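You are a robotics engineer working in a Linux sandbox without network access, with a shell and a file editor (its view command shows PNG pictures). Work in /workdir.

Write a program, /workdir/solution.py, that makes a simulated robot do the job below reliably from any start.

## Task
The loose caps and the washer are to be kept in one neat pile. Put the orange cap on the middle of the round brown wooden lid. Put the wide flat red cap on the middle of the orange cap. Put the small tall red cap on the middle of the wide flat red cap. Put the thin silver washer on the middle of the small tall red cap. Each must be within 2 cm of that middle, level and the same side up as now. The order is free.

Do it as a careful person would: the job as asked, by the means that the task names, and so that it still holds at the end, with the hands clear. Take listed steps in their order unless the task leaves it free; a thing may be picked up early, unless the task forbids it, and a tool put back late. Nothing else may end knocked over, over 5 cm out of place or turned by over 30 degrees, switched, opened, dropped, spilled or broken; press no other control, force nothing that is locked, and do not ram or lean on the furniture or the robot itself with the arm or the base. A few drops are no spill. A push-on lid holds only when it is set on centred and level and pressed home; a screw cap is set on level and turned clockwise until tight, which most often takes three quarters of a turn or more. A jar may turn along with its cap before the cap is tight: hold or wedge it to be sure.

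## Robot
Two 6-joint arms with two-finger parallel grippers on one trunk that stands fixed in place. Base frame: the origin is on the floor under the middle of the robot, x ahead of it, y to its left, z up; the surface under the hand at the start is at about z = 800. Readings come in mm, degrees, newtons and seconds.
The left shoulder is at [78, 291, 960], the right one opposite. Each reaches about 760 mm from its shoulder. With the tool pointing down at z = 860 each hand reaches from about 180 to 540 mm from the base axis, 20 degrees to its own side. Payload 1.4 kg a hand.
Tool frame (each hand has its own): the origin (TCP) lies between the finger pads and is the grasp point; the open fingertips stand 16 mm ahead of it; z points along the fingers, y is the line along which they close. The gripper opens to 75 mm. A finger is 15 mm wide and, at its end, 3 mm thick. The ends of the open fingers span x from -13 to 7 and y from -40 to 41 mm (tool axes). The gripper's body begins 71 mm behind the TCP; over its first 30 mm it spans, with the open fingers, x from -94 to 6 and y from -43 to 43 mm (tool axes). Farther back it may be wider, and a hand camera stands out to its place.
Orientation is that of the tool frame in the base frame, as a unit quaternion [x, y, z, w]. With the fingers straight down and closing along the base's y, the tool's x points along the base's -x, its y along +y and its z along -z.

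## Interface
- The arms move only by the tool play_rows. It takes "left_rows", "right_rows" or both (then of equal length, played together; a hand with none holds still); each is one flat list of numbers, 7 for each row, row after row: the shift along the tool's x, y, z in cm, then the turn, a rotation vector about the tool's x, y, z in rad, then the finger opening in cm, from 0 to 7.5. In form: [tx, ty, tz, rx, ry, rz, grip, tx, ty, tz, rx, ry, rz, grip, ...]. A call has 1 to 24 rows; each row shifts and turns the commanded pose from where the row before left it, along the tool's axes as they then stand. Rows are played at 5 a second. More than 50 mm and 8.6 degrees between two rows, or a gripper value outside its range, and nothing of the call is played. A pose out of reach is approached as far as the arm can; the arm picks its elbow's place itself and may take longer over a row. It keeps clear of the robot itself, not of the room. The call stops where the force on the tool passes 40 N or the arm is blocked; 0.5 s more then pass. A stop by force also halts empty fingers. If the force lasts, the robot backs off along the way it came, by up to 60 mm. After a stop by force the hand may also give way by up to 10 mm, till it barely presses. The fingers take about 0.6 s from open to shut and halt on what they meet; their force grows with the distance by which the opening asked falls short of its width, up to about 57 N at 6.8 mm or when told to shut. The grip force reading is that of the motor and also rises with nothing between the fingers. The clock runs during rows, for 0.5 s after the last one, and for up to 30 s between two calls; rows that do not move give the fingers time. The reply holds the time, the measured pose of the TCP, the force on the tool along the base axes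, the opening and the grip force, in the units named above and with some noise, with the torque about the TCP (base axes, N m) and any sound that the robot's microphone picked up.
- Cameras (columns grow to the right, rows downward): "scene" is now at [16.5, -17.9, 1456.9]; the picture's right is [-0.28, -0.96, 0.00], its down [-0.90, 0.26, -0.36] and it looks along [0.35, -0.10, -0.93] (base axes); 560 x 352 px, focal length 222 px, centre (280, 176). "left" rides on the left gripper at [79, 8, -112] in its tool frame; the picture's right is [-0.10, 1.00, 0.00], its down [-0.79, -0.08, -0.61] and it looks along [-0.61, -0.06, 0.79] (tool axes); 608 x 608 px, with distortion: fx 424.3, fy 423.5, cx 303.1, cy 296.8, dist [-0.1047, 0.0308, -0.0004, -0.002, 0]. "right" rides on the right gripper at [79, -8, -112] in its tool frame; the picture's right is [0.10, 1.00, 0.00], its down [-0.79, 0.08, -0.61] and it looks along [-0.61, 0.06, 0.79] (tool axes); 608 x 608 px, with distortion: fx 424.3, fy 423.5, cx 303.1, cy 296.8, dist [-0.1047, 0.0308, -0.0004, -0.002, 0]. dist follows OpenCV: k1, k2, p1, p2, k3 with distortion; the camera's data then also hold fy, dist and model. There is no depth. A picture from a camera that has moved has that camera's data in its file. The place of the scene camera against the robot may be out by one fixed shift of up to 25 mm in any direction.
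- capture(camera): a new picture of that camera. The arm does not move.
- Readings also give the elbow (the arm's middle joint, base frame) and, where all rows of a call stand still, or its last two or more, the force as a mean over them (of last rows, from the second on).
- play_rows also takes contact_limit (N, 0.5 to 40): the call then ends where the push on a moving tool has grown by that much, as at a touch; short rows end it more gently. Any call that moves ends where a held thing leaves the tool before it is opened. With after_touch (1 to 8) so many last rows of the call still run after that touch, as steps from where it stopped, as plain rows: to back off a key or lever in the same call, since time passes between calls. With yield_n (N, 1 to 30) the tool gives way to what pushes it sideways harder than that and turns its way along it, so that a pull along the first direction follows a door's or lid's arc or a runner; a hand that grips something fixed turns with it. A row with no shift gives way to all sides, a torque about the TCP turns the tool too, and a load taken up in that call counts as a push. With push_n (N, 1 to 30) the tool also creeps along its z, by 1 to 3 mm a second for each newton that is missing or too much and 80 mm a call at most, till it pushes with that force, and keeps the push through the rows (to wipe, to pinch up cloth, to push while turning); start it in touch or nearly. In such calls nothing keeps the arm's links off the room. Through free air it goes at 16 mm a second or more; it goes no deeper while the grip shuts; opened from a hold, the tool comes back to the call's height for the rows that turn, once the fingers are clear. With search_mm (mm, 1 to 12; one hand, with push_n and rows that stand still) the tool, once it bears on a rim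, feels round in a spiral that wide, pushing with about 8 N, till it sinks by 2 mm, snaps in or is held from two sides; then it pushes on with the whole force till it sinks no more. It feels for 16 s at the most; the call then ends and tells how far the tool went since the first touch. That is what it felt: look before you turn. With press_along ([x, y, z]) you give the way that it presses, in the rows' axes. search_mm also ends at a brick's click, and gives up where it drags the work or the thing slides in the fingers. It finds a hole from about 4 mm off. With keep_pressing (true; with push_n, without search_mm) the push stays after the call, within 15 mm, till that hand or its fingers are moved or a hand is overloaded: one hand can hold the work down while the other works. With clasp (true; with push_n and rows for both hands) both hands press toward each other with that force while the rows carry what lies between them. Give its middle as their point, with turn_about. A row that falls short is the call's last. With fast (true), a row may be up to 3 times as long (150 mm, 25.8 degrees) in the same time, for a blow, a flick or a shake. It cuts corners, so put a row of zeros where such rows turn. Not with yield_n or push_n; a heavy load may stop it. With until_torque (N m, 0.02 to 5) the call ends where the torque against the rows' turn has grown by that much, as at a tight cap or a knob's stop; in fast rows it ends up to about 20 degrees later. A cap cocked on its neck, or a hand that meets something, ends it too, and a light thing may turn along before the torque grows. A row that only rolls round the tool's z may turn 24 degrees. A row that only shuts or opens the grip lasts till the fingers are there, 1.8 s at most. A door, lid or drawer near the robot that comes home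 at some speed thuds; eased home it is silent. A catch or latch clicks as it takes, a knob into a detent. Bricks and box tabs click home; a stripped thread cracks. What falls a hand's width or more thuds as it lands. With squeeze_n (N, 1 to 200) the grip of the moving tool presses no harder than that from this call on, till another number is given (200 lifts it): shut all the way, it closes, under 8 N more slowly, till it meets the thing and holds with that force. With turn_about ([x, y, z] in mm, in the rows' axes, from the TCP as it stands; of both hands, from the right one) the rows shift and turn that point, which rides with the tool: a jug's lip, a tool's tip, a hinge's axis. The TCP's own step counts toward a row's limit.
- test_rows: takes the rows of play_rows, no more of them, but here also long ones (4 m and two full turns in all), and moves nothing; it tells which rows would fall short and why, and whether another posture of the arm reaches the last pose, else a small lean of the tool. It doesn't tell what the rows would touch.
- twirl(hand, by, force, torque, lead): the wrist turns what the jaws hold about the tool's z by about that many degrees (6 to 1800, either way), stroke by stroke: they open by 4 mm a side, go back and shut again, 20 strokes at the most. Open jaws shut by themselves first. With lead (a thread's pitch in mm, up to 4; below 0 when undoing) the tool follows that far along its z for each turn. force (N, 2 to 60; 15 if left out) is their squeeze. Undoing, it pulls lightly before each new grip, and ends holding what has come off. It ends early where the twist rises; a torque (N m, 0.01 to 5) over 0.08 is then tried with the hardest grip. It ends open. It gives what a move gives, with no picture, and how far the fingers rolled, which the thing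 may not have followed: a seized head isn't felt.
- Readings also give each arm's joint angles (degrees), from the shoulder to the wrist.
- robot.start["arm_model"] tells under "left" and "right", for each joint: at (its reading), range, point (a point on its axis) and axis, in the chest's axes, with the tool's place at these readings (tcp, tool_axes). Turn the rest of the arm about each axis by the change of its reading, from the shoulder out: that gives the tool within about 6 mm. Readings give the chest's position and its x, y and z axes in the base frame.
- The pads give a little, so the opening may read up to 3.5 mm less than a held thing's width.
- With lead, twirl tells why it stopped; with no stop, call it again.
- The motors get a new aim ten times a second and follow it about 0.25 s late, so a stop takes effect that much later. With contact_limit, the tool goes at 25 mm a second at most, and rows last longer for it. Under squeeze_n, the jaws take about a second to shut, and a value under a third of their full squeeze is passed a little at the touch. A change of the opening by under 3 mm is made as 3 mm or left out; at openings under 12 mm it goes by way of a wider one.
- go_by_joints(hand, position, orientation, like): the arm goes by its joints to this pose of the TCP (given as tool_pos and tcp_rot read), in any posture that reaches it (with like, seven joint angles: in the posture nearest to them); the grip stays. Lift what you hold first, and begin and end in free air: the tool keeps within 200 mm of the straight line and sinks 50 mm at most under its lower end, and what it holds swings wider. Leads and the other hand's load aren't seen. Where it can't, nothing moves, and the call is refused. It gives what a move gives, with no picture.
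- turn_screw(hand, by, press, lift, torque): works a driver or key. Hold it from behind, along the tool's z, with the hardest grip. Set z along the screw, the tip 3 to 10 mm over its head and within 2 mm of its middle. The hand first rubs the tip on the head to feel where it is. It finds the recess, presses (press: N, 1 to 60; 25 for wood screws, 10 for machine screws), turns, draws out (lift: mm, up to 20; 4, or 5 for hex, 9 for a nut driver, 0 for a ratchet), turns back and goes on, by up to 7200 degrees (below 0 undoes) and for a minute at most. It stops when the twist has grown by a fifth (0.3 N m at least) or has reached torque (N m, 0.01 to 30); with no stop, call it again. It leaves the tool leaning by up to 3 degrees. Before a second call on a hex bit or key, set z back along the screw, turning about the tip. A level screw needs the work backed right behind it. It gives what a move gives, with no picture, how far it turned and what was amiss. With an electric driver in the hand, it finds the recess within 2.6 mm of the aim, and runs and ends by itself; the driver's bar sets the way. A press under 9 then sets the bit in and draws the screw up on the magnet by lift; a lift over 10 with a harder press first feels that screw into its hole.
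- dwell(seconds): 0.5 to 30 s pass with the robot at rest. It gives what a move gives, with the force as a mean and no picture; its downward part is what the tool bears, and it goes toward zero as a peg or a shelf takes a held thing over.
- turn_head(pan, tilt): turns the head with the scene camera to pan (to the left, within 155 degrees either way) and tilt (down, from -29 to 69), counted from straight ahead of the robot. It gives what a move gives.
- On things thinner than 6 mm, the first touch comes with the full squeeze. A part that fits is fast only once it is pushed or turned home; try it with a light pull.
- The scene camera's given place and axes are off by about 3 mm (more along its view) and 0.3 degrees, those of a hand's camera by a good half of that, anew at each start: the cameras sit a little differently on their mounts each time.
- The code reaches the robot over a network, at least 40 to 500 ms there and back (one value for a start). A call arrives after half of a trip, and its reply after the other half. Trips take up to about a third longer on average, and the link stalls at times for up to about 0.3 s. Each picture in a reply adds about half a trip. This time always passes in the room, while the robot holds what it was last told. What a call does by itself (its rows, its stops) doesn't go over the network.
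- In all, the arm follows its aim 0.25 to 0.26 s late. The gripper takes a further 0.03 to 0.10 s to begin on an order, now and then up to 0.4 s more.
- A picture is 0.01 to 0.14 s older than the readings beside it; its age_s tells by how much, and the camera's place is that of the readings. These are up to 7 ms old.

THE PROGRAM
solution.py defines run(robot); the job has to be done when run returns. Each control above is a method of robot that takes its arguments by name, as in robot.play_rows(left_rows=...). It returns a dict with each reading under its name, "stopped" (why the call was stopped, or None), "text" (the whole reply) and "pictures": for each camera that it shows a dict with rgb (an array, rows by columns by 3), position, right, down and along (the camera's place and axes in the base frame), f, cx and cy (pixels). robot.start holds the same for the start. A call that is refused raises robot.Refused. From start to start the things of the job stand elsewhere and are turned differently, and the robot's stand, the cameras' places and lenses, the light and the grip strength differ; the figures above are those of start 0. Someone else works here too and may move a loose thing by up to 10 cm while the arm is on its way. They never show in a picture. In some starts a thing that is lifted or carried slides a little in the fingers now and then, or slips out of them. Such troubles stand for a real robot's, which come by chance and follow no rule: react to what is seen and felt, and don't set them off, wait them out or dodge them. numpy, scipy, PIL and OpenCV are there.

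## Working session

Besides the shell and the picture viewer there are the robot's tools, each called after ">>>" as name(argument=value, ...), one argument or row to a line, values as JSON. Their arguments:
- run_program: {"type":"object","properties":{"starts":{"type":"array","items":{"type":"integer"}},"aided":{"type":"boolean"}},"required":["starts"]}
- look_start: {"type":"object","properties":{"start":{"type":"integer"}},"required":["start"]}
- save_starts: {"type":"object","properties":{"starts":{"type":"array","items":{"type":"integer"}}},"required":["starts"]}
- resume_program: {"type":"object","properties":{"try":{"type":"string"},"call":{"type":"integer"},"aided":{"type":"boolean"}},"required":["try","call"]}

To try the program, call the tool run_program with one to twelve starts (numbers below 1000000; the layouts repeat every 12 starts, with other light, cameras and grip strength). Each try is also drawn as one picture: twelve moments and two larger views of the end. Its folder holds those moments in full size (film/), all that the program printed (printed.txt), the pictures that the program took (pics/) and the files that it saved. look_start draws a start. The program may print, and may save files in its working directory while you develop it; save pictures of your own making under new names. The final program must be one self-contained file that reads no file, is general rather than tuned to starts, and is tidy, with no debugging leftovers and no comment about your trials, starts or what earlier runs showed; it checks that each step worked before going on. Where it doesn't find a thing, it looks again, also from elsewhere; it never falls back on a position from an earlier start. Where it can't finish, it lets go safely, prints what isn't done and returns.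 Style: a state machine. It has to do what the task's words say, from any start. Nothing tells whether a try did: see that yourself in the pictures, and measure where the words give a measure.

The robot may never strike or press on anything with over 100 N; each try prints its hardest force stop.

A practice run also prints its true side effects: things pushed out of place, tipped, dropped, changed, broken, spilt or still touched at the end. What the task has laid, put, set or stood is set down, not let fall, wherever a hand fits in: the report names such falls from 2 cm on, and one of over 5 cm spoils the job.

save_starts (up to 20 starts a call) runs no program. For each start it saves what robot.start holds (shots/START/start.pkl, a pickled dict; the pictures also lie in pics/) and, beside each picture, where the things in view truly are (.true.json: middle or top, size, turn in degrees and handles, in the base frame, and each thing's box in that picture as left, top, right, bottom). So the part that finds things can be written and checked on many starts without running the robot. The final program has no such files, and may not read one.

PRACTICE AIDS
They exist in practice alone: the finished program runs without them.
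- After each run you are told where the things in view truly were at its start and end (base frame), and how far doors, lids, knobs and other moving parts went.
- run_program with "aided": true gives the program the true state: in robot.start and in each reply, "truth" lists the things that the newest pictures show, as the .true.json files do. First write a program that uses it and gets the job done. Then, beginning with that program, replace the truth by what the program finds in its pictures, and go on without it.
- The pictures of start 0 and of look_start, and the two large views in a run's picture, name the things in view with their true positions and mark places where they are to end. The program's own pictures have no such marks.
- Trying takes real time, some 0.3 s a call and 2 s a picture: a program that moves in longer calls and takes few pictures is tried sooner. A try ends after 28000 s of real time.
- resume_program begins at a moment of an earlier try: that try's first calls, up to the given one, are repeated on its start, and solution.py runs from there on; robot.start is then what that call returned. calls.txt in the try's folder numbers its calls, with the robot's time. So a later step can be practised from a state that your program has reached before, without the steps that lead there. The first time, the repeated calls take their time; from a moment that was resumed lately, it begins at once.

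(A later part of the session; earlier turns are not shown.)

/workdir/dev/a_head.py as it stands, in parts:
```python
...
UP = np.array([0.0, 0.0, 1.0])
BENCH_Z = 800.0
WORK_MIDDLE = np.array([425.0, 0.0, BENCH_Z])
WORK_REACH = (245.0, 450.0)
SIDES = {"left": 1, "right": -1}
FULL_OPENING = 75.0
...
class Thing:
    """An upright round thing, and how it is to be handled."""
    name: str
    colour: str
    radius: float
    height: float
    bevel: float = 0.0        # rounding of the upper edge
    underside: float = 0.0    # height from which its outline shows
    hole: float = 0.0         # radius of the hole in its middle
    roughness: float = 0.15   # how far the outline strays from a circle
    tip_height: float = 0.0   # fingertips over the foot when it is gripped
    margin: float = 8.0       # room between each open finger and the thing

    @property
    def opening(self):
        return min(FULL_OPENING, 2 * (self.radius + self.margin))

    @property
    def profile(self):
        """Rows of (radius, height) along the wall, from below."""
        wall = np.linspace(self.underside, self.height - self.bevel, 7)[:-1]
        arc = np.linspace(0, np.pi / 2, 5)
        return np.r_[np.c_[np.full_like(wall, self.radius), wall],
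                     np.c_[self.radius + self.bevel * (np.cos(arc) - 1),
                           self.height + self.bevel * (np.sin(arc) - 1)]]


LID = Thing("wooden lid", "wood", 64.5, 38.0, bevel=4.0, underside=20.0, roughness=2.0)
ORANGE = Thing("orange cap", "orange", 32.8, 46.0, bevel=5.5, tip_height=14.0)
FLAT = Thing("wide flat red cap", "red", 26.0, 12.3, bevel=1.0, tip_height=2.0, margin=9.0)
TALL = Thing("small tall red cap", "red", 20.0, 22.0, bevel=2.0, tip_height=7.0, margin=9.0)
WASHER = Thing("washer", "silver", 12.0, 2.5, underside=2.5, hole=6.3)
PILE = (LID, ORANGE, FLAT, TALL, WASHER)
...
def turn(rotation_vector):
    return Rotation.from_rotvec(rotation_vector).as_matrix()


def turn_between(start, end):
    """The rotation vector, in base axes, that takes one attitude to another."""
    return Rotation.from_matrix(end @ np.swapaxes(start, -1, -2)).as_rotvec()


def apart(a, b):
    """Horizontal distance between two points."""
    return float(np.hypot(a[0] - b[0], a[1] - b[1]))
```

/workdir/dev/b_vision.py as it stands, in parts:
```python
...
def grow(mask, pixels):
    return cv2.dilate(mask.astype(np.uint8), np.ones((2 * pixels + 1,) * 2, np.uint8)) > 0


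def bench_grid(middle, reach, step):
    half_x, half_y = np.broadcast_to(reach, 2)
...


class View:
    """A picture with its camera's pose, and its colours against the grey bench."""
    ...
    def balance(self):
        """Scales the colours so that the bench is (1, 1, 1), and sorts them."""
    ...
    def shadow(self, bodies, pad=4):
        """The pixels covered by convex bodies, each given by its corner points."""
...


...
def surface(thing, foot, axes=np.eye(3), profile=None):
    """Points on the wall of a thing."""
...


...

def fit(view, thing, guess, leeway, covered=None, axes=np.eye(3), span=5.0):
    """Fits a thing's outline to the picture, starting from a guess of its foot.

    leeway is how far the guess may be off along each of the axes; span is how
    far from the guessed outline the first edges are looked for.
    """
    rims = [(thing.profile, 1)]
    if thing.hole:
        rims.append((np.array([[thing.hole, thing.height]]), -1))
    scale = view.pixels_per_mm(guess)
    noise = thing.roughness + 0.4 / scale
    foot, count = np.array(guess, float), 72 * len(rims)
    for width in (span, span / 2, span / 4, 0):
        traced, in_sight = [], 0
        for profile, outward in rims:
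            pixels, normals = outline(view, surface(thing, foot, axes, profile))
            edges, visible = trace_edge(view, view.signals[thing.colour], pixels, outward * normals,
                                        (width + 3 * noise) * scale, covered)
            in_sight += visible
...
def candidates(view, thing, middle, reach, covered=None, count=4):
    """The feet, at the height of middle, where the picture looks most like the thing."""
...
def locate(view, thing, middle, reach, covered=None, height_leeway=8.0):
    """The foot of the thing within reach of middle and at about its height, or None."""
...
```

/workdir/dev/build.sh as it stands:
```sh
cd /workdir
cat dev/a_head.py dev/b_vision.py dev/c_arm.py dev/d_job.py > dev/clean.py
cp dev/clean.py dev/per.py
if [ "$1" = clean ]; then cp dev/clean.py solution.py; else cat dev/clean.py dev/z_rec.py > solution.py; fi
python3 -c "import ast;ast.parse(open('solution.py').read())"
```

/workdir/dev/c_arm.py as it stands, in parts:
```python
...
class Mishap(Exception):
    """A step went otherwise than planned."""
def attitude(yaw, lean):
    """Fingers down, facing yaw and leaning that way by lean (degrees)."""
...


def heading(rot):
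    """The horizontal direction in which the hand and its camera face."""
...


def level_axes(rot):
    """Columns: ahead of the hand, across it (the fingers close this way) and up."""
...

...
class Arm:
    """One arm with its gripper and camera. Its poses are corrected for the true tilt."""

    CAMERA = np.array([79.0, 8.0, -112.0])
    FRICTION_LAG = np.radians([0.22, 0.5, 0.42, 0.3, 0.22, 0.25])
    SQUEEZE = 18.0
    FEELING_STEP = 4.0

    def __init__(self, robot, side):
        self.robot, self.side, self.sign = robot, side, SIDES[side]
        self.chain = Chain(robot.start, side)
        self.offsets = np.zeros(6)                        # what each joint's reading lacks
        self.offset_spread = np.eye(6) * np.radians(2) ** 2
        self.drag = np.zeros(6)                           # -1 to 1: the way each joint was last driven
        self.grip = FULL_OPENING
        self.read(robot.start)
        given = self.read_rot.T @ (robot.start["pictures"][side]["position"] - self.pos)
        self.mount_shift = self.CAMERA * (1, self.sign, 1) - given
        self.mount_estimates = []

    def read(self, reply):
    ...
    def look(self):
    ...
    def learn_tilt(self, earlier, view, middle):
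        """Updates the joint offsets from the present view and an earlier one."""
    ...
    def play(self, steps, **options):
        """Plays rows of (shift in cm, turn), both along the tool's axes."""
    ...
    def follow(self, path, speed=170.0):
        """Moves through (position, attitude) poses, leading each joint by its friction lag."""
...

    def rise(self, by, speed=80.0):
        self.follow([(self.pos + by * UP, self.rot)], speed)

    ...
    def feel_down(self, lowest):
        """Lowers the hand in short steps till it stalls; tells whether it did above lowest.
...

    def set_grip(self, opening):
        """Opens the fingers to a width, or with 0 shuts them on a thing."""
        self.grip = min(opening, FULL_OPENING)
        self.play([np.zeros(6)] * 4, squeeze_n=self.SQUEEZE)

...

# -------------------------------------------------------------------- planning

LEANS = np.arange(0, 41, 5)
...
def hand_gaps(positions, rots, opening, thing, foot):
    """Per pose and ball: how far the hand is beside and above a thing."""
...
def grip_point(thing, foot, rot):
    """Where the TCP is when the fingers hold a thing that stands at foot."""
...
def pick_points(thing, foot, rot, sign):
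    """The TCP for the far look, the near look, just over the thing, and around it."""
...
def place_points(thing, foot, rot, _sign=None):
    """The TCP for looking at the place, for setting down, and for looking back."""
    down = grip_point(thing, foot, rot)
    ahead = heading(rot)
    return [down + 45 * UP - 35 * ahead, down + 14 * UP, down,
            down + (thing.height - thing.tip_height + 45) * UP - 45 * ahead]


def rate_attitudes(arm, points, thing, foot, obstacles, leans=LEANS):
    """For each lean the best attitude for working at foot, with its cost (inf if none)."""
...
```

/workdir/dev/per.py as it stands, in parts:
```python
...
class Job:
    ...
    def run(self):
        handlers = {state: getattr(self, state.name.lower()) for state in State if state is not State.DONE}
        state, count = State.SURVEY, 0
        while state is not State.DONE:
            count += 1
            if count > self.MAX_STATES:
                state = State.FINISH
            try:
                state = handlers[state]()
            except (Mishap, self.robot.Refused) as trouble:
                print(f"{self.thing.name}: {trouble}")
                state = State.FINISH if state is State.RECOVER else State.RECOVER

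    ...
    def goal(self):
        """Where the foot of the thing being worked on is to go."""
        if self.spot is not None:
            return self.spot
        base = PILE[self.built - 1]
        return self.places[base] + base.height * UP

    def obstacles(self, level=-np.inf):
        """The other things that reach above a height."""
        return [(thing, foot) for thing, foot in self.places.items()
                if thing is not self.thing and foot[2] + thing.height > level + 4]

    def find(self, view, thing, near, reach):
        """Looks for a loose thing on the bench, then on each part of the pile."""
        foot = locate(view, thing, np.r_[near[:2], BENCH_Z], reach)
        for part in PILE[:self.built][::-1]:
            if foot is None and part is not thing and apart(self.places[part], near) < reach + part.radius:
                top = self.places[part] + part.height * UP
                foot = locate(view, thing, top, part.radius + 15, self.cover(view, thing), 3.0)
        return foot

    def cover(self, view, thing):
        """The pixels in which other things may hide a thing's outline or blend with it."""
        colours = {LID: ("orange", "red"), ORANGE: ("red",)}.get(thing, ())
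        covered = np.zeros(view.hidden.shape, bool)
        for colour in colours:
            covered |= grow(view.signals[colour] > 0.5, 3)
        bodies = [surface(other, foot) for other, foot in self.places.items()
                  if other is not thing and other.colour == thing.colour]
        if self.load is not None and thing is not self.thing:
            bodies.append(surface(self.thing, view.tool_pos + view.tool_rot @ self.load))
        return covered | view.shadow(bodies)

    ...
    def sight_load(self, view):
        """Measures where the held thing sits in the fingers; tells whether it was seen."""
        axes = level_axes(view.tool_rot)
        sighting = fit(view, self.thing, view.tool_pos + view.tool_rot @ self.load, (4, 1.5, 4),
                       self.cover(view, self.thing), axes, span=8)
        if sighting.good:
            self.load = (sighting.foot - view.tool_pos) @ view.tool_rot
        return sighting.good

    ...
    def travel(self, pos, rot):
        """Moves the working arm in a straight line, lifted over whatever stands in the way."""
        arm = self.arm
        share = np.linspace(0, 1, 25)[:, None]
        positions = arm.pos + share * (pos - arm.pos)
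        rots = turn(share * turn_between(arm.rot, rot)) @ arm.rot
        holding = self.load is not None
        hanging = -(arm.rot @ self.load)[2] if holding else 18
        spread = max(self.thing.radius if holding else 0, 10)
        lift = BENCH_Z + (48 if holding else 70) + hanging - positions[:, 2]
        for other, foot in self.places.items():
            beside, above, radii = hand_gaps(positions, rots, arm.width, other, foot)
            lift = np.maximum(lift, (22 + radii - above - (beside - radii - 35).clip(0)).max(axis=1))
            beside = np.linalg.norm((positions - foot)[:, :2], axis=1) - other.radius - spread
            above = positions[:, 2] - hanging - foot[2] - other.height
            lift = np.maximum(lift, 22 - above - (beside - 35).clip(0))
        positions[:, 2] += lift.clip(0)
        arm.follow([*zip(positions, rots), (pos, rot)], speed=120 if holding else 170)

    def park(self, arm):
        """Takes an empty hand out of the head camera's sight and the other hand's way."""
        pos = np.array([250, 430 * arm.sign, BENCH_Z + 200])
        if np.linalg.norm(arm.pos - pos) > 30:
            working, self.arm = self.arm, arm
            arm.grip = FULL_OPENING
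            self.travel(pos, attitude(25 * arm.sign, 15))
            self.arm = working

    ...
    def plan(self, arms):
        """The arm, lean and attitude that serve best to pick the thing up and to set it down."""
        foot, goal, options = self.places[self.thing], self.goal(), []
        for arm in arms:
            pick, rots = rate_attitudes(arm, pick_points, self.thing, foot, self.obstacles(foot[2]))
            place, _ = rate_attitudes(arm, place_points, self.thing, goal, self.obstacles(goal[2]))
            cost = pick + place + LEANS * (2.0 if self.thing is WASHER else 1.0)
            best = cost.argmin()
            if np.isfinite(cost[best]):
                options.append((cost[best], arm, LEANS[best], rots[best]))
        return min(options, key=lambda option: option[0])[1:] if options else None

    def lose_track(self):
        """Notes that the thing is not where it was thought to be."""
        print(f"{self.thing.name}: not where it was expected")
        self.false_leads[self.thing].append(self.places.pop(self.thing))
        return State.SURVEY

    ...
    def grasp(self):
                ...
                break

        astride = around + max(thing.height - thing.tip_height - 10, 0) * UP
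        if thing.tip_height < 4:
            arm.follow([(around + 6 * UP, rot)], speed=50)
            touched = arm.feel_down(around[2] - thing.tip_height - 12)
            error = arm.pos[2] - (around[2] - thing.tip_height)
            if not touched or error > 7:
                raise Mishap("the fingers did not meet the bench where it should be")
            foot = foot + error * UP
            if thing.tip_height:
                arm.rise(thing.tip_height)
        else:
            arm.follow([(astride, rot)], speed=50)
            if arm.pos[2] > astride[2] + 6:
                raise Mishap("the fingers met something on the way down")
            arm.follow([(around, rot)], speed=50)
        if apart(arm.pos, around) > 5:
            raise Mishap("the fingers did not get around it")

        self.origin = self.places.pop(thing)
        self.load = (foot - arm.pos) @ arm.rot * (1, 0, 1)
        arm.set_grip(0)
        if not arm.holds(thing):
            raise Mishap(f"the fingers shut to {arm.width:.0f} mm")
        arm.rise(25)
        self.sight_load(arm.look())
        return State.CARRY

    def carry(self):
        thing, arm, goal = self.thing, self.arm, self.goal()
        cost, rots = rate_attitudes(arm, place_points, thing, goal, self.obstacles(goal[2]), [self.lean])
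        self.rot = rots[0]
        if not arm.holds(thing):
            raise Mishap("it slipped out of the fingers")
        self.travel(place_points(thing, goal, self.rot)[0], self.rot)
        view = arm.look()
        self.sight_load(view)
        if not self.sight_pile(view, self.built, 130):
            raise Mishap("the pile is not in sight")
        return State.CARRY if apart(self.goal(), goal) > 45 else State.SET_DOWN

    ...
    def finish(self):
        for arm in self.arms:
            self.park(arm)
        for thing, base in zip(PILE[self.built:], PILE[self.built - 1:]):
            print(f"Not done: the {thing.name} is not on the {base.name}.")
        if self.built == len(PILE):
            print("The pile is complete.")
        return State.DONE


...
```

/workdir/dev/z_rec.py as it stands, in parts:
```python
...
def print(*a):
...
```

View /workdir/dev/m1.png

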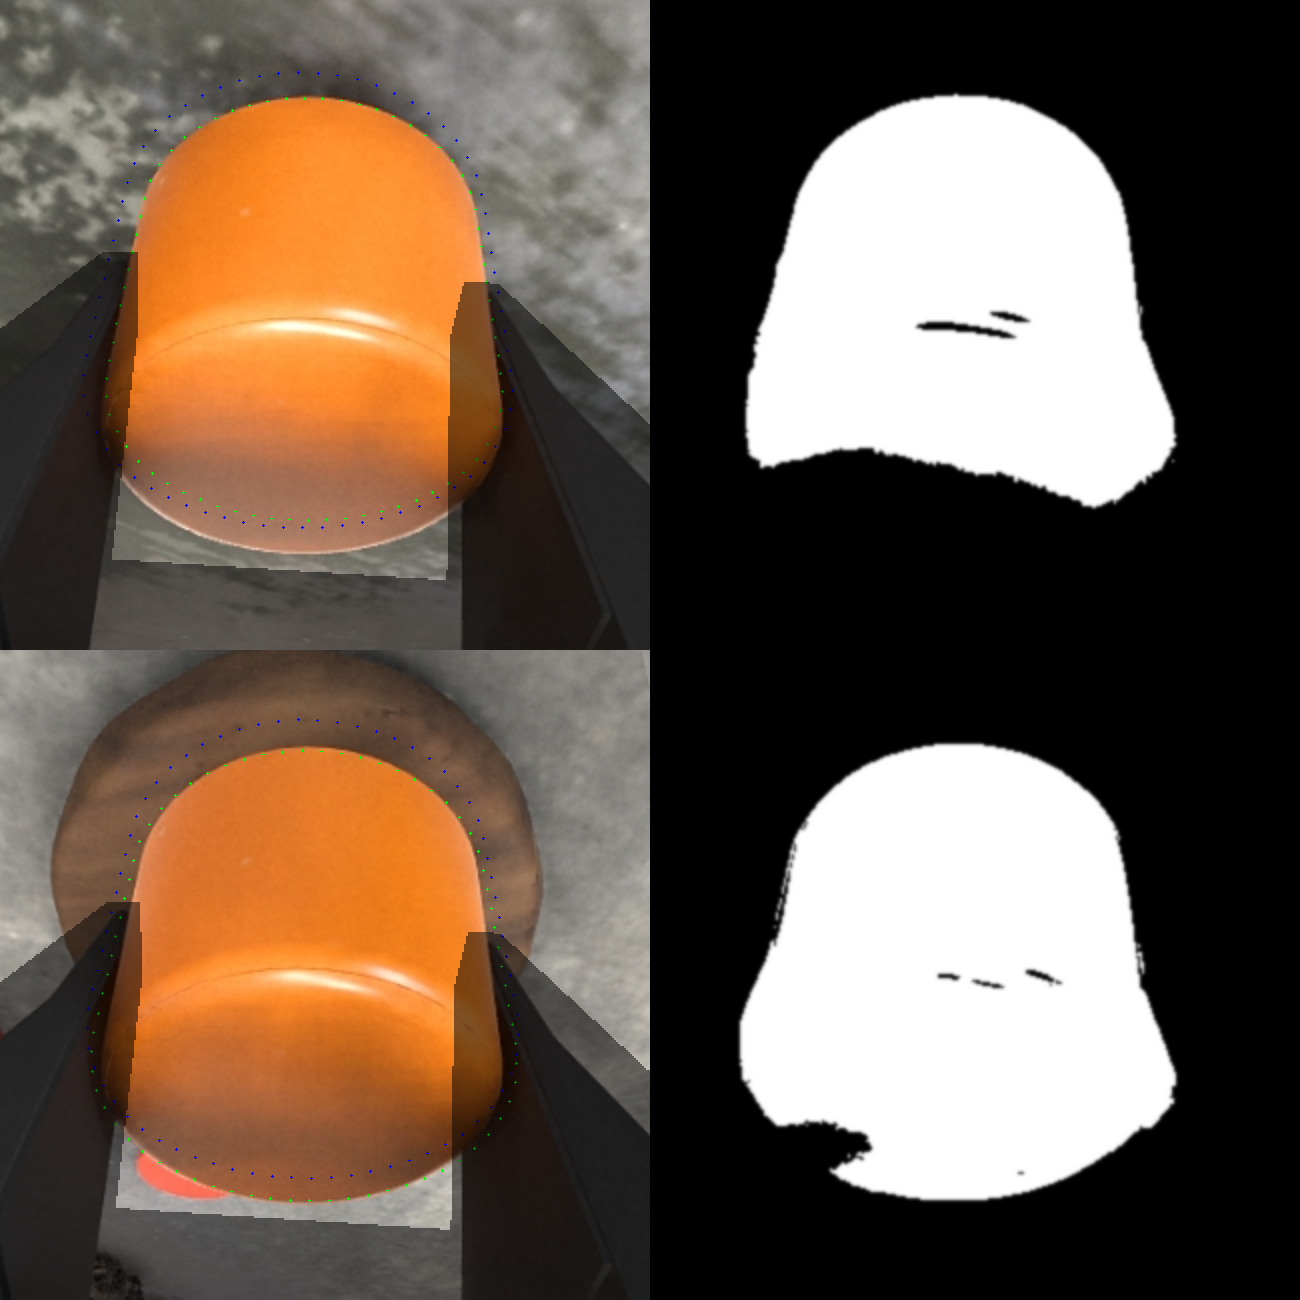

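```bash
cd /workdir; python3 - <<'E'
s=open('dev/a_head.py').read()
s=s.replace('''    margin: float = 8.0       # room between each open finger and the thing
''','''    margin: float = 8.0       # room between each open finger and the thing
    squeeze: float = 18.0     # grip force in newtons
    give: float = 0.2         # how far that force bends its outline
''')
s=s.replace("bevel=5.5, tip_height=14.0)","bevel=5.5, tip_height=14.0, squeeze=11.0, give=1.0)")
s=s.replace("bevel=1.0, tip_height=2.0, margin=9.0)","bevel=1.0, tip_height=3.0, margin=9.0)")
open('dev/a_head.py','w').write(s)

s=open('dev/b_vision.py').read()
s=s.replace("def fit(view, thing, guess, leeway, covered=None, axes=np.eye(3), span=5.0):","def fit(view, thing, guess, leeway, covered=None, axes=np.eye(3), span=5.0, slack=0.0):")
s=s.replace('''    far from the guessed outline the first edges are looked for.
''','''    far from the guessed outline the first edges are looked for; slack is how
    far the thing may be bent out of shape.
''')
s=s.replace("noise = thing.roughness + 0.4 / scale","noise = thing.roughness + slack + 0.4 / scale")
open('dev/b_vision.py','w').write(s)

s=open('dev/c_arm.py').read()
s=s.replace("    SQUEEZE = 18.0\n","")
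a=s.index('    def set_grip(self'); b=s.index('# -------------------------------------------------------------------- planning')
s=s[:a]+'''    def open(self, width):
        self.grip = min(width, FULL_OPENING)
        self.play([np.zeros(6)] * 4)

    def shut(self, squeeze):
        self.grip = 0
        self.play([np.zeros(6)] * 6, squeeze_n=squeeze)

    def holds(self, thing):
        return self.grip == 0 and -8 < self.width - 2 * thing.radius < 4


'''+s[b:]
s=s.replace("return [down + 45 * UP - 35 * ahead, down + 14 * UP, down,","return [down + 50 * UP + 10 * ahead, down + 14 * UP, down,")
open('dev/c_arm.py','w').write(s)
E
cat > dev/d_job.py <<'E'


# ----------------------------------------------------------- the state machine

class State(Enum):
    SURVEY = auto()     # find the things with the head camera
    SEARCH = auto()     # look for a missing thing with the hand cameras
    CHOOSE = auto()     # decide which thing goes where next
    APPROACH = auto()   # bring a hand near the thing and measure the hand's tilt
    GRASP = auto()      # line the fingers up, grip and lift
    CARRY = auto()      # take the thing to where it is to go
    SET_DOWN = auto()   # line it up, lower it till it touches, let go
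    INSPECT = auto()    # measure the pile as it now stands
    RECOVER = auto()    # get clear after a mishap
    FINISH = auto()     # clear the hands and report
    DONE = auto()


class Job:
    MAX_STATES = 160
    MAX_GRASPS = 8
    CENTRED = 8.0       # the pile's top thing is moved again if it is farther off
    ACCEPTED = 16.0     # the same for a thing that already bears others

    def __init__(self, robot):
        self.robot = robot
        self.arms = [Arm(robot, side) for side in SIDES]
        self.arm = self.arms[0]
        self.places = {}                       # thing -> foot, as last seen
        self.false_leads = defaultdict(list)   # thing -> places where a hand camera found none
        self.vacated = []                      # places on the bench from which things were taken
        self.built = 1                         # so many things of PILE lie on each other
        self.thing = ORANGE                    # the thing being worked on
        self.spot = None                       # its goal on the bench, if it is not for the pile
        self.load = None                       # its foot in the tool frame while it is held
        self.lean, self.rot = None, None       # the hand's attitude for working on it
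        self.grasps, self.searches, self.recoveries = Counter(), Counter(), 0

    def run(self):
        handlers = {state: getattr(self, state.name.lower()) for state in State if state is not State.DONE}
        state, count = State.SURVEY, 0
        while state is not State.DONE:
            count += 1
            if count > self.MAX_STATES:
                state = State.FINISH
            try:
                state = handlers[state]()
            except (Mishap, self.robot.Refused) as trouble:
                print(f"{self.thing.name}: {trouble}")
                state = State.RECOVER

    # ---- what is where

    def top_of(self, part):
        return self.places[part] + part.height * UP

    def goal(self):
        """Where the foot of the thing being worked on is to go."""
        return self.top_of(PILE[PILE.index(self.thing) - 1]) if self.spot is None else self.spot

    def off_centre(self, level):
        return apart(self.places[PILE[level]], self.places[PILE[level - 1]])

    def sound(self):
        """How many things of the pile, from below, lie as they should."""
        for level in range(1, self.built):
            if self.off_centre(level) > (self.CENTRED if level == self.built - 1 else self.ACCEPTED):
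                return level
        return self.built

    def obstacles(self, height=-np.inf):
        """The other things that reach above a height."""
        return [(thing, foot) for thing, foot in self.places.items()
                if thing is not self.thing and foot[2] + thing.height > height + 4]

    def free_spot(self):
        """A place on the bench that is known to be clear, as near to the hand as may be."""
        def room(spot):
            return min([apart(spot, foot) - other.radius for other, foot in self.obstacles()] + [80])
        return max(self.vacated, key=lambda spot: 10 * room(spot) - apart(spot, self.arm.pos))

    def cover(self, view, thing):
        """The pixels in which other things may hide a thing's outline or blend with it."""
        covered = np.zeros(view.hidden.shape, bool)
        for colour in {LID: ("orange", "red"), ORANGE: ("red",)}.get(thing, ()):
            covered |= grow(view.signals[colour] > 0.5, 3)
        bodies = [surface(other, foot) for other, foot in self.places.items()
                  if other is not thing and other.colour == thing.colour]
        if self.load is not None and thing is not self.thing:
            bodies.append(surface(self.thing, view.tool_pos + view.tool_rot @ self.load))
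        return covered | view.shadow(bodies)

    def find(self, view, thing, near, reach):
        """Looks for a loose thing on the bench, then on each part of the pile."""
        foot = locate(view, thing, np.r_[near[:2], BENCH_Z], reach)
        for part in PILE[:min(self.built, PILE.index(thing))][::-1]:
            if foot is None and apart(self.places[part], near) < reach + part.radius:
                foot = locate(view, thing, self.top_of(part), part.radius + 15, self.cover(view, thing), 3.0)
        return foot

    def sight_pile(self, view, reach):
        """Measures the parts of the pile; returns those that were seen."""
        parts = PILE[:self.built]
        for anchor in parts[:2][::-1]:
            foot = locate(view, anchor, self.places[anchor], reach, self.cover(view, anchor))
            if foot is not None:
                break
        else:
            return set()
        shift = foot - self.places[anchor]
        for part in parts:
            self.places[part] = self.places[part] + shift
        seen = {anchor}
        for part in parts:
            if part is not anchor:
                foot = locate(view, part, self.places[part], 24, self.cover(view, part), 1.5)
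                if foot is not None:
                    self.places[part] = foot
                    seen.add(part)
        return seen

    def sight_load(self, view):
        """Measures where the held thing sits in the fingers; tells whether it was seen."""
        sighting = fit(view, self.thing, view.tool_pos + view.tool_rot @ self.load, (4, 1.5, 4),
                       self.cover(view, self.thing), level_axes(view.tool_rot), span=8, slack=self.thing.give)
        if sighting.good:
            self.load = (sighting.foot - view.tool_pos) @ view.tool_rot
        return sighting.good

    def lose_track(self):
        """Notes that the thing is not where it was thought to be."""
        print(f"{self.thing.name}: not where it was expected")
        self.false_leads[self.thing].append(self.places.pop(self.thing))
        self.built = min(self.built, PILE.index(self.thing))
        return State.SURVEY

    # ---- moving about

    def travel(self, pos, rot):
        """Moves the working arm in a straight line, lifted over whatever stands in the way."""
        arm = self.arm
        share = np.linspace(0, 1, 25)[:, None]
        positions = arm.pos + share * (pos - arm.pos)
        rots = turn(share * turn_between(arm.rot, rot)) @ arm.rot
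        holding = self.load is not None
        hanging = -(arm.rot @ self.load)[2] if holding else 18
        spread = max(self.thing.radius if holding else 0, 10)
        lift = BENCH_Z + (48 if holding else 70) + hanging - positions[:, 2]
        for other, foot in self.places.items():
            beside, above, radii = hand_gaps(positions, rots, arm.width, other, foot)
            lift = np.maximum(lift, (22 + radii - above - (beside - radii - 35).clip(0)).max(axis=1))
            beside = np.linalg.norm((positions - foot)[:, :2], axis=1) - other.radius - spread
            above = positions[:, 2] - hanging - foot[2] - other.height
            lift = np.maximum(lift, 22 - above - (beside - 35).clip(0))
        positions[:, 2] += lift.clip(0)
        arm.follow([*zip(positions, rots), (pos, rot)], speed=120 if holding else 170)

    def park(self, arm):
        """Takes an empty hand out of the head camera's sight and the other hand's way."""
        pos = np.array([250, 430 * arm.sign, BENCH_Z + 200])
        if np.linalg.norm(arm.pos - pos) > 30:
            working, self.arm = self.arm, arm
            arm.grip = FULL_OPENING
            self.travel(pos, attitude(25 * arm.sign, 15))
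            self.arm = working

    def use(self, arm):
        for other in self.arms:
            if other is not arm:
                self.park(other)
        self.arm = arm

    def plan(self, arms):
        """The arm, lean and attitude that serve best to pick the thing up and to set it down."""
        foot, goal, options = self.places[self.thing], self.goal(), []
        for arm in arms:
            pick, rots = rate_attitudes(arm, pick_points, self.thing, foot, self.obstacles(foot[2]))
            place, _ = rate_attitudes(arm, place_points, self.thing, goal, self.obstacles(goal[2]))
            cost = pick + place + LEANS * (2.0 if self.thing is WASHER else 1.0)
            best = cost.argmin()
            if np.isfinite(cost[best]):
                options.append((cost[best], arm, LEANS[best], rots[best]))
        return min(options, key=lambda option: option[0])[1:] if options else None

    def check_hold(self):
        if not self.arm.holds(self.thing):
            raise Mishap("it slipped out of the fingers")

    # ---- states

    def survey(self):
        for arm in self.arms:
            self.park(arm)
        self.robot.turn_head(pan=0, tilt=60)
        view = View(self.robot.capture(camera="scene")["pictures"]["scene"]).balance()
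        for thing in PILE[self.built if self.built > 1 else 0:]:
            feet = [foot for foot, score in candidates(view, thing, WORK_MIDDLE, WORK_REACH)
                    if score > 0.6 and all(apart(foot, lead) > 30 for lead in self.false_leads[thing])]
            if feet:
                self.places[thing] = feet[0]
        known = LID in self.places and self.thing in self.places
        return State.CHOOSE if known else State.SEARCH

    def search(self):
        thing = self.thing if LID in self.places else LID
        self.searches[thing] += 1
        if self.searches[thing] > 3:
            return State.FINISH
        last_seen = (self.false_leads[thing] or [WORK_MIDDLE])[-1]
        spots = sorted(bench_grid(WORK_MIDDLE, (140, 350), 140).reshape(-1, 3),
                       key=lambda spot: apart(spot, last_seen))
        for spot in spots:
            self.use(self.arms[0] if spot[1] > 0 else self.arms[1])
            outward = spot - self.arm.chain.points[0]
            rot = attitude(np.degrees(np.arctan2(outward[1], outward[0])), 20)
            self.travel(spot + 180 * UP - 110 * heading(rot), rot)
            foot = self.find(self.arm.look(), thing, spot, 130)
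            if foot is not None:
                self.places[thing] = foot
                return State.CHOOSE if self.thing in self.places else State.SEARCH
        self.false_leads[thing].clear()
        return State.SURVEY

    def choose(self):
        sound = self.sound()
        if sound == len(PILE):
            return State.FINISH
        self.thing = PILE[max(sound, self.built - 1)]
        self.spot = self.free_spot() if sound < self.built - 1 else None
        return State.APPROACH if self.thing in self.places else State.SURVEY

    def approach(self):
        thing, plan = self.thing, self.plan(self.arms)
        if plan is None:
            return self.lose_track()
        arm, self.lean, self.rot = plan
        self.use(arm)
        arm.grip = thing.opening
        expected = self.places[thing]
        self.travel(pick_points(thing, expected, self.rot, arm.sign)[0], self.rot)
        far_view = arm.look()
        foot = self.find(far_view, thing, expected, 130)
        if foot is None:
            return self.lose_track()
        self.places[thing] = foot
        if apart(foot, expected) > 45:
            return State.APPROACH

        arm.follow([(pick_points(thing, foot, self.rot, arm.sign)[1], self.rot)])
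        view = arm.look()
        arm.learn_tilt(far_view, view, np.r_[foot[:2], min(foot[2], BENCH_Z + 8)])
        foot = locate(view, thing, foot, 20, self.cover(view, thing))
        if foot is None:
            return State.APPROACH
        self.places[thing] = foot
        plan = self.plan([arm])
        if plan is not None:
            _, self.lean, self.rot = plan
        return State.GRASP

    def grasp(self):
        thing, arm, rot = self.thing, self.arm, self.rot
        self.grasps[thing] += 1
        if self.grasps[thing] > self.MAX_GRASPS:
            return State.FINISH
        foot = self.places[thing]
        for _ in range(5):
            arm.follow([(pick_points(thing, foot, rot, arm.sign)[2], rot)], speed=80)
            view = arm.look()
            foot = locate(view, thing, foot, 15, self.cover(view, thing))
            if foot is None:
                arm.rise(30)
                return State.APPROACH
            self.places[thing] = foot
            around = grip_point(thing, foot, rot)
            if arm.is_over(around):
                break

        if thing.tip_height < 4:
            level = around[2] - thing.tip_height
            arm.follow([(np.r_[around[:2], level + 7], rot)], speed=50)
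            if not arm.feel_down(level - 12) or arm.pos[2] > level + 7:
                raise Mishap("the fingers did not meet the bench where it should be")
            foot = foot + (arm.pos[2] - level) * UP
            if thing.tip_height:
                arm.rise(thing.tip_height)
        else:
            astride = around + (thing.height - thing.tip_height - 10) * UP
            arm.follow([(astride, rot)], speed=50)
            if arm.pos[2] > astride[2] + 6:
                raise Mishap("the fingers met something on the way down")
            arm.follow([(around, rot)], speed=50)
        if apart(arm.pos, around) > 5:
            raise Mishap("the fingers did not get around it")

        arm.shut(thing.squeeze)
        if not arm.holds(thing):
            raise Mishap(f"the fingers shut to {arm.width:.0f} mm")
        self.load = (foot - arm.pos) @ arm.rot * (1, 0, 1)
        self.built = min(self.built, PILE.index(thing))
        del self.places[thing]
        if foot[2] < BENCH_Z + 15:
            self.vacated.append(foot)
        arm.rise(25)
        self.check_hold()
        self.sight_load(arm.look())
        return State.CARRY

    def carry(self):
        thing, arm, goal = self.thing, self.arm, self.goal()
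        _, (self.rot,) = rate_attitudes(arm, place_points, thing, goal, self.obstacles(goal[2]), [self.lean])
        self.travel(place_points(thing, goal, self.rot)[0], self.rot)
        self.check_hold()
        view = arm.look()
        self.sight_load(view)
        if self.spot is None and not self.sight_pile(view, 130):
            raise Mishap("the pile is not in sight")
        return State.CARRY if apart(self.goal(), goal) > 45 else State.SET_DOWN

    def set_down(self):
        thing, arm, rot = self.thing, self.arm, self.rot
        for _ in range(5):
            arm.follow([(self.goal() + 14 * UP - rot @ self.load, rot)], speed=80)
            self.check_hold()
            view = arm.look()
            self.sight_load(view)
            if self.spot is None and not self.sight_pile(view, 20):
                arm.rise(30)
                return State.CARRY
            down = self.goal() - arm.rot @ self.load
            if arm.is_over(down):
                break
        arm.follow([(down + 4 * UP, rot)], speed=50)
        touched = arm.feel_down(down[2] - 12)
        self.check_hold()
        if not touched or arm.pos[2] > down[2] + 9 or apart(arm.pos, down) > 5:
            raise Mishap("it did not come to rest where it should")

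        self.places[thing] = np.r_[(arm.pos + arm.rot @ self.load)[:2], self.goal()[2]]
        self.load = None
        self.built += self.spot is None
        if not thing.tip_height:
            arm.rise(1.5)
        arm.open(2 * thing.radius + 12)
        arm.rise(thing.height - thing.tip_height + 20)
        return State.INSPECT if self.spot is None else State.SURVEY

    def inspect(self):
        arm, top = self.arm, PILE[self.built - 1]
        arm.grip = FULL_OPENING
        self.travel(place_points(top, self.places[top], self.rot)[3], self.rot)
        seen = self.sight_pile(arm.look(), 60)
        for level, part in enumerate(PILE[:self.built]):
            if part not in seen:
                print(f"{part.name}: not seen in the pile")
                self.built = max(level, 1)
                return State.SURVEY
        if self.built > 1:
            print(f"{top.name}: {self.off_centre(self.built - 1):.0f} mm from the middle")
        return State.CHOOSE

    def recover(self):
        thing, arm = self.thing, self.arm
        self.recoveries += 1
        if self.load is not None and arm.holds(thing):
            arm.rise(20)
            self.spot = self.free_spot()
            return State.CARRY
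        if self.load is not None:
            self.places[thing] = np.r_[(arm.pos + arm.rot @ self.load)[:2], BENCH_Z]
            self.load = None
        arm.open(thing.opening)
        arm.rise(40)
        return State.SURVEY

    def finish(self):
        for arm in self.arms:
            self.park(arm)
        sound = self.sound()
        for thing, base in zip(PILE[sound:], PILE[sound - 1:]):
            print(f"Not done: the {thing.name} is not on the middle of the {base.name}.")
        if sound == len(PILE):
            print("The pile is complete.")
        return State.DONE


def run(robot):
    Job(robot).run()
E
python3 - <<'E'
s=open('/workdir/dev/c_arm.py').read()
s=s.replace('''    def rise(self, by''','''    def is_over(self, point):
        """Whether the hand is near enough over a point to go straight down to it."""
        ahead, across, _ = np.abs((point - self.pos) @ level_axes(self.rot))
        return ahead < 4 and across < 2

    def rise(self, by''')
open('/workdir/dev/c_arm.py','w').write(s)
E
sh dev/build.sh; python3 dev/t7.py
```

```text
0 lid [315.  65. 800.] | [500. -50.] r lean 15 yaw 30 | [440. 200.] l lean 5 yaw -15 | [480.  90.] l lean 5 yaw -27 | [ 342. -246.] r lean 15 yaw 11 2.3
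1 lid [ 302. -151.  800.] | [ 500. -100.] r lean 10 yaw 24 | [440. 150.] l lean 30 yaw -22 | [480.  40.] r lean 20 yaw 39 | [416. -89.] r lean 5 yaw 76 2.3
2 lid [321.  28. 800.] | [550. -50.] r lean 25 yaw 27 | [490. 200.] l lean 5 yaw -13 | [530.  90.] l lean 20 yaw -24 | [ 343. -148.] r lean 15 yaw 28 2.3
3 lid [283.  82. 800.] | [ 500. -100.] r lean 10 yaw 24 | [440. 150.] l lean 0 yaw -22 | [480.  40.] l lean 15 yaw -32 | [ 408. -226.] r lean 15 yaw 12 2.2
4 lid [275.  54. 800.] | [ 500. -100.] r lean 10 yaw 24 | [440. 150.] l lean 0 yaw -22 | [480.  40.] l lean 15 yaw -32 | [ 338. -183.] r lean 10 yaw 23 2.2
5 lid [295.  62. 800.] | [ 500. -150.] r lean 10 yaw 19 | [440. 100.] l lean 0 yaw -28 | [480. -10.] r lean 15 yaw 35 | [ 399. -189.] r lean 15 yaw 18 2.3
6 lid [307. -19. 800.] | [ 500. -150.] r lean 10 yaw 19 | [440. 100.] l lean 10 yaw -28 | [480. -10.] r lean 15 yaw 35 | [ 274. -252.] r lean 0 yaw 13 2.3
7 lid [262. -96. 800.] | [ 500. -150.] r lean 10 yaw 19 | [440. 100.] l lean 15 yaw -28 | [480. -10.] r lean 15 yaw 35 | [ 417. -152.] r lean 5 yaw 23 2.3
8 lid [338. -40. 800.] | [ 500. -150.] r lean 10 yaw 19 | [440. 100.] l lean 15 yaw -28 | [480. -10.] l lean 20 yaw -36 | [ 288. -288.] r lean 10 yaw 3 2.3
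9 lid [345. -74. 800.] | [ 500. -150.] r lean 10 yaw 19 | [440. 100.] l lean 20 yaw -28 | [480. -10.] l lean 20 yaw -36 | [ 258. -219.] r lean 0 yaw 22 3.2
10 lid [326.  50. 800.] | [550. -50.] r lean 25 yaw 27 | [490. 200.] l lean 5 yaw -13 | [530.  90.] l lean 20 yaw -24 | [ 482. -170.] r lean 15 yaw 17 3.2
11 lid [387.  -4. 800.] | [ 550. -100.] r lean 25 yaw 22 | [490. 150.] l lean 15 yaw -19 | [530.  40.] l lean 25 yaw -29 | [ 373. -253.] r lean 15 yaw 9 2.1
```

>>> run_program(
  starts=[0,1,2,3],
  aided=true,
)

```text
start 0: the program ran to its end; ended at 496 s after 287 calls; force stops 0; side effects: none; picture: runs/007_start0/film.png
truly, at the start (base frame, mm): lid middle [500.0, -50.0, 823.0], turned -90.0 degrees; wooden lid middle [315.0, 65.0, 819.0], turned 80.0 degrees; tin cap middle [440.0, 200.0, 806.0], turned -90.0 degrees; lid middle [480.0, 90.0, 811.0], turned -90.0 degrees; washer middle [342.0, -246.0, 801.0], turned 25.0 degrees; brake pad middle [538.0, -355.0, 806.0], turned -120.0 degrees; screwdriver middle [581.0, -216.0, 810.0], turned 150.0 degrees; oily cotton waste middle [639.0, 273.0, 819.0]; flanged cup middle [711.0, -65.0, 905.0], turned -82.0 degrees; valve body middle [711.0, -65.0, 841.0], turned -70.0 degrees
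truly, at the end (base frame, mm): lid middle [311.0, 62.0, 861.0], turned -64.0 degrees; wooden lid middle [315.0, 65.0, 819.0], turned 80.0 degrees; tin cap middle [308.0, 60.0, 889.0], turned -117.0 degrees; lid middle [305.0, 58.0, 906.0], turned -108.0 degrees; washer middle [309.0, 60.0, 919.0], turned 61.0 degrees; brake pad middle [538.0, -355.0, 806.0], turned -120.0 degrees; wire brush middle [515.0, -550.0, 820.0], turned -86.0 degrees; flake of brake lining middle [548.0, 395.0, 801.0], turned -82.0 degrees; plaster chip middle [576.0, 349.0, 802.0], turned -60.0 degrees; degreaser spray trigger middle [527.0, -716.0, 1025.0], turned to -0.0 degrees (shut 0.0, open 20.0); pale cotton waste middle [616.0, 474.0, 825.0]; nut middle [614.0, -565.0, 818.0], turned -50.0 degrees
truly, parts that move: degreaser spray trigger turns from 0 (shut) to 20 (open) degrees: -0 at the start, -0 to -0 on the way, -0 at the end
orange cap: 2 mm from the middle
wide flat red cap: 1 mm from the middle
small tall red cap: 1 mm from the middle
small tall red cap: not seen in the pile
small tall red cap: 3 mm from the middle
washer: not where it was expected
small tall red cap: not seen in the pile
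small tall red cap: not where it was expected
small tall red cap: not where it was expected
Not done: the small tall red cap is not on the middle of the wide flat red cap.
Not done: the washer is not on the middle of the small tall red cap.

start 1: the program ran to its end; ended at 551 s after 330 calls; force stops 0; side effects: none; picture: runs/007_start1/film.png
truly, at the start (base frame, mm): lid middle [500.0, -100.0, 823.0], turned -90.0 degrees; wooden lid middle [302.0, -151.0, 819.0], turned 26.0 degrees; tin cap middle [440.0, 150.0, 806.0], turned -90.0 degrees; lid middle [480.0, 40.0, 811.0], turned -90.0 degrees; washer middle [416.0, -89.0, 801.0], turned -38.0 degrees; brake pad middle [538.0, -405.0, 806.0], turned -120.0 degrees; screwdriver middle [581.0, -266.0, 810.0], turned 150.0 degrees; flanged cup middle [711.0, -115.0, 905.0], turned -82.0 degrees; oily cotton waste middle [639.0, 223.0, 819.0]; flake of brake lining middle [548.0, 345.0, 801.0], turned -82.0 degrees
truly, at the end (base frame, mm): lid middle [303.0, -162.0, 861.0], turned -84.0 degrees; wooden lid middle [302.0, -151.0, 819.0], turned 26.0 degrees; tin cap middle [301.0, -161.0, 889.0], turned -135.0 degrees; lid middle [299.0, -162.0, 906.0], turned -105.0 degrees; washer middle [302.0, -164.0, 919.0], turned -82.0 degrees; brake pad middle [538.0, -405.0, 806.0], turned -120.0 degrees; flake of brake lining middle [548.0, 345.0, 801.0], turned -82.0 degrees; wire brush middle [515.0, -600.0, 820.0], turned -86.0 degrees; plaster chip middle [576.0, 299.0, 802.0], turned -60.0 degrees; pale cotton waste middle [616.0, 424.0, 825.0]; degreaser spray trigger middle [527.0, -766.0, 1025.0], turned to -0.0 degrees (shut 0.0, open 20.0); screwdriver middle [581.0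, -266.0, 810.0], turned 150.0 degrees; nut middle [614.0, -615.0, 818.0], turned -50.0 degrees
truly, parts that move: degreaser spray trigger turns from 0 (shut) to 20 (open) degrees: -0 at the start, -0 to -0 on the way, -0 at the end
orange cap: 3 mm from the middle
wide flat red cap: 3 mm from the middle
small tall red cap: 1 mm from the middle
washer: not where it was expected
washer: not where it was expected
washer: not where it was expected
washer: not where it was expected
small tall red cap: not seen in the pile
small tall red cap: not seen in the pile
small tall red cap: the fingers shut to 49 mm
small tall red cap: not where it was expected
small tall red cap: the fingers shut to 49 mm
small tall red cap: not where it was expected
small tall red cap: not seen in the pile
small tall red cap: not seen in the pile
small tall red cap: not where it was expected
small tall red cap: not seen in the pile
small tall red cap: not where it was expected
Not done: the small tall red cap is not on the middle of the wide flat red cap.
Not done: the washer is not on the middle of the small tall red cap.

start 2: the program ran to its end; ended at 742 s after 625 calls; force stops 0; side effects: none; picture: runs/007_start2/film.png
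truly, at the start (base frame, mm): lid middle [550.0, -50.0, 823.0], turned -90.0 degrees; wooden lid middle [321.0, 28.0, 819.0], turned -18.0 degrees; tin cap middle [490.0, 200.0, 806.0], turned -90.0 degrees; lid middle [530.0, 90.0, 811.0], turned -90.0 degrees; washer middle [343.0, -148.0, 801.0], turned 19.0 degrees; brake pad middle [588.0, -355.0, 806.0], turned -120.0 degrees; screwdriver middle [631.0, -216.0, 810.0], turned 150.0 degrees
truly, at the end (base frame, mm): lid middle [319.0, 24.0, 861.0], turned -66.0 degrees; wooden lid middle [321.0, 28.0, 819.0], turned -18.0 degrees; tin cap middle [318.0, 25.0, 889.0], turned -122.0 degrees; lid middle [317.0, 23.0, 906.0], turned -109.0 degrees; washer middle [317.0, 27.0, 919.0], turned 33.0 degrees; brake pad middle [588.0, -355.0, 806.0], turned -120.0 degrees; wire brush middle [565.0, -550.0, 820.0], turned -86.0 degrees; pale cotton waste middle [666.0, 474.0, 825.0]
truly, parts that move: degreaser spray trigger turns from 0 (shut) to 20 (open) degrees: -0 at the start, -0 to -0 on the way, -0 at the end
orange cap: 0 mm from the middle
wide flat red cap: 1 mm from the middle
small tall red cap: 0 mm from the middle
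small tall red cap: not seen in the pile
small tall red cap: 3 mm from the middle
washer: not where it was expected
small tall red cap: not seen in the pile
small tall red cap: not where it was expected
Not done: the small tall red cap is not on the middle of the wide flat red cap.
Not done: the washer is not on the middle of the small tall red cap.

start 3: the program ran to its end; ended at 285 s after 181 calls; force stops 0; side effects: none; picture: runs/007_start3/film.png
truly, at the start (base frame, mm): lid middle [500.0, -100.0, 823.0], turned -90.0 degrees; wooden lid middle [283.0, 82.0, 819.0], turned -180.0 degrees; tin cap middle [440.0, 150.0, 806.0], turned -90.0 degrees; lid middle [480.0, 40.0, 811.0], turned -90.0 degrees; washer middle [408.0, -226.0, 801.0], turned 158.0 degrees; oily cotton waste middle [639.0, 223.0, 819.0]; brake pad middle [538.0, -405.0, 806.0], turned -120.0 degrees; screwdriver middle [581.0, -266.0, 810.0], turned 150.0 degrees; flanged cup middle [711.0, -115.0, 905.0], turned -82.0 degrees
truly, at the end (base frame, mm): lid middle [285.0, 81.0, 861.0], turned -56.0 degrees; wooden lid middle [283.0, 82.0, 819.0], turned -180.0 degrees; tin cap middle [284.0, 80.0, 889.0], turned -114.0 degrees; lid middle [283.0, 81.0, 906.0], turned -91.0 degrees; washer middle [283.0, 81.0, 919.0], turned -154.0 degrees; brake pad middle [538.0, -405.0, 806.0], turned -120.0 degrees; wire brush middle [515.0, -600.0, 820.0], turned -86.0 degrees; pale cotton waste middle [616.0, 424.0, 825.0]; screwdriver middle [581.0, -266.0, 810.0], turned 150.0 degrees; nut middle [614.0, -615.0, 818.0], turned -50.0 degrees
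truly, parts that move: degreaser spray trigger turns from 0 (shut) to 20 (open) degrees: -0 at the start, -0 to -0 on the way, -0 at the end
orange cap: 3 mm from the middle
wide flat red cap: 1 mm from the middle
small tall red cap: 3 mm from the middle
small tall red cap: not seen in the pile
small tall red cap: 1 mm from the middle
washer: not where it was expected
washer: 1 mm from the middle
The pile is complete.
```

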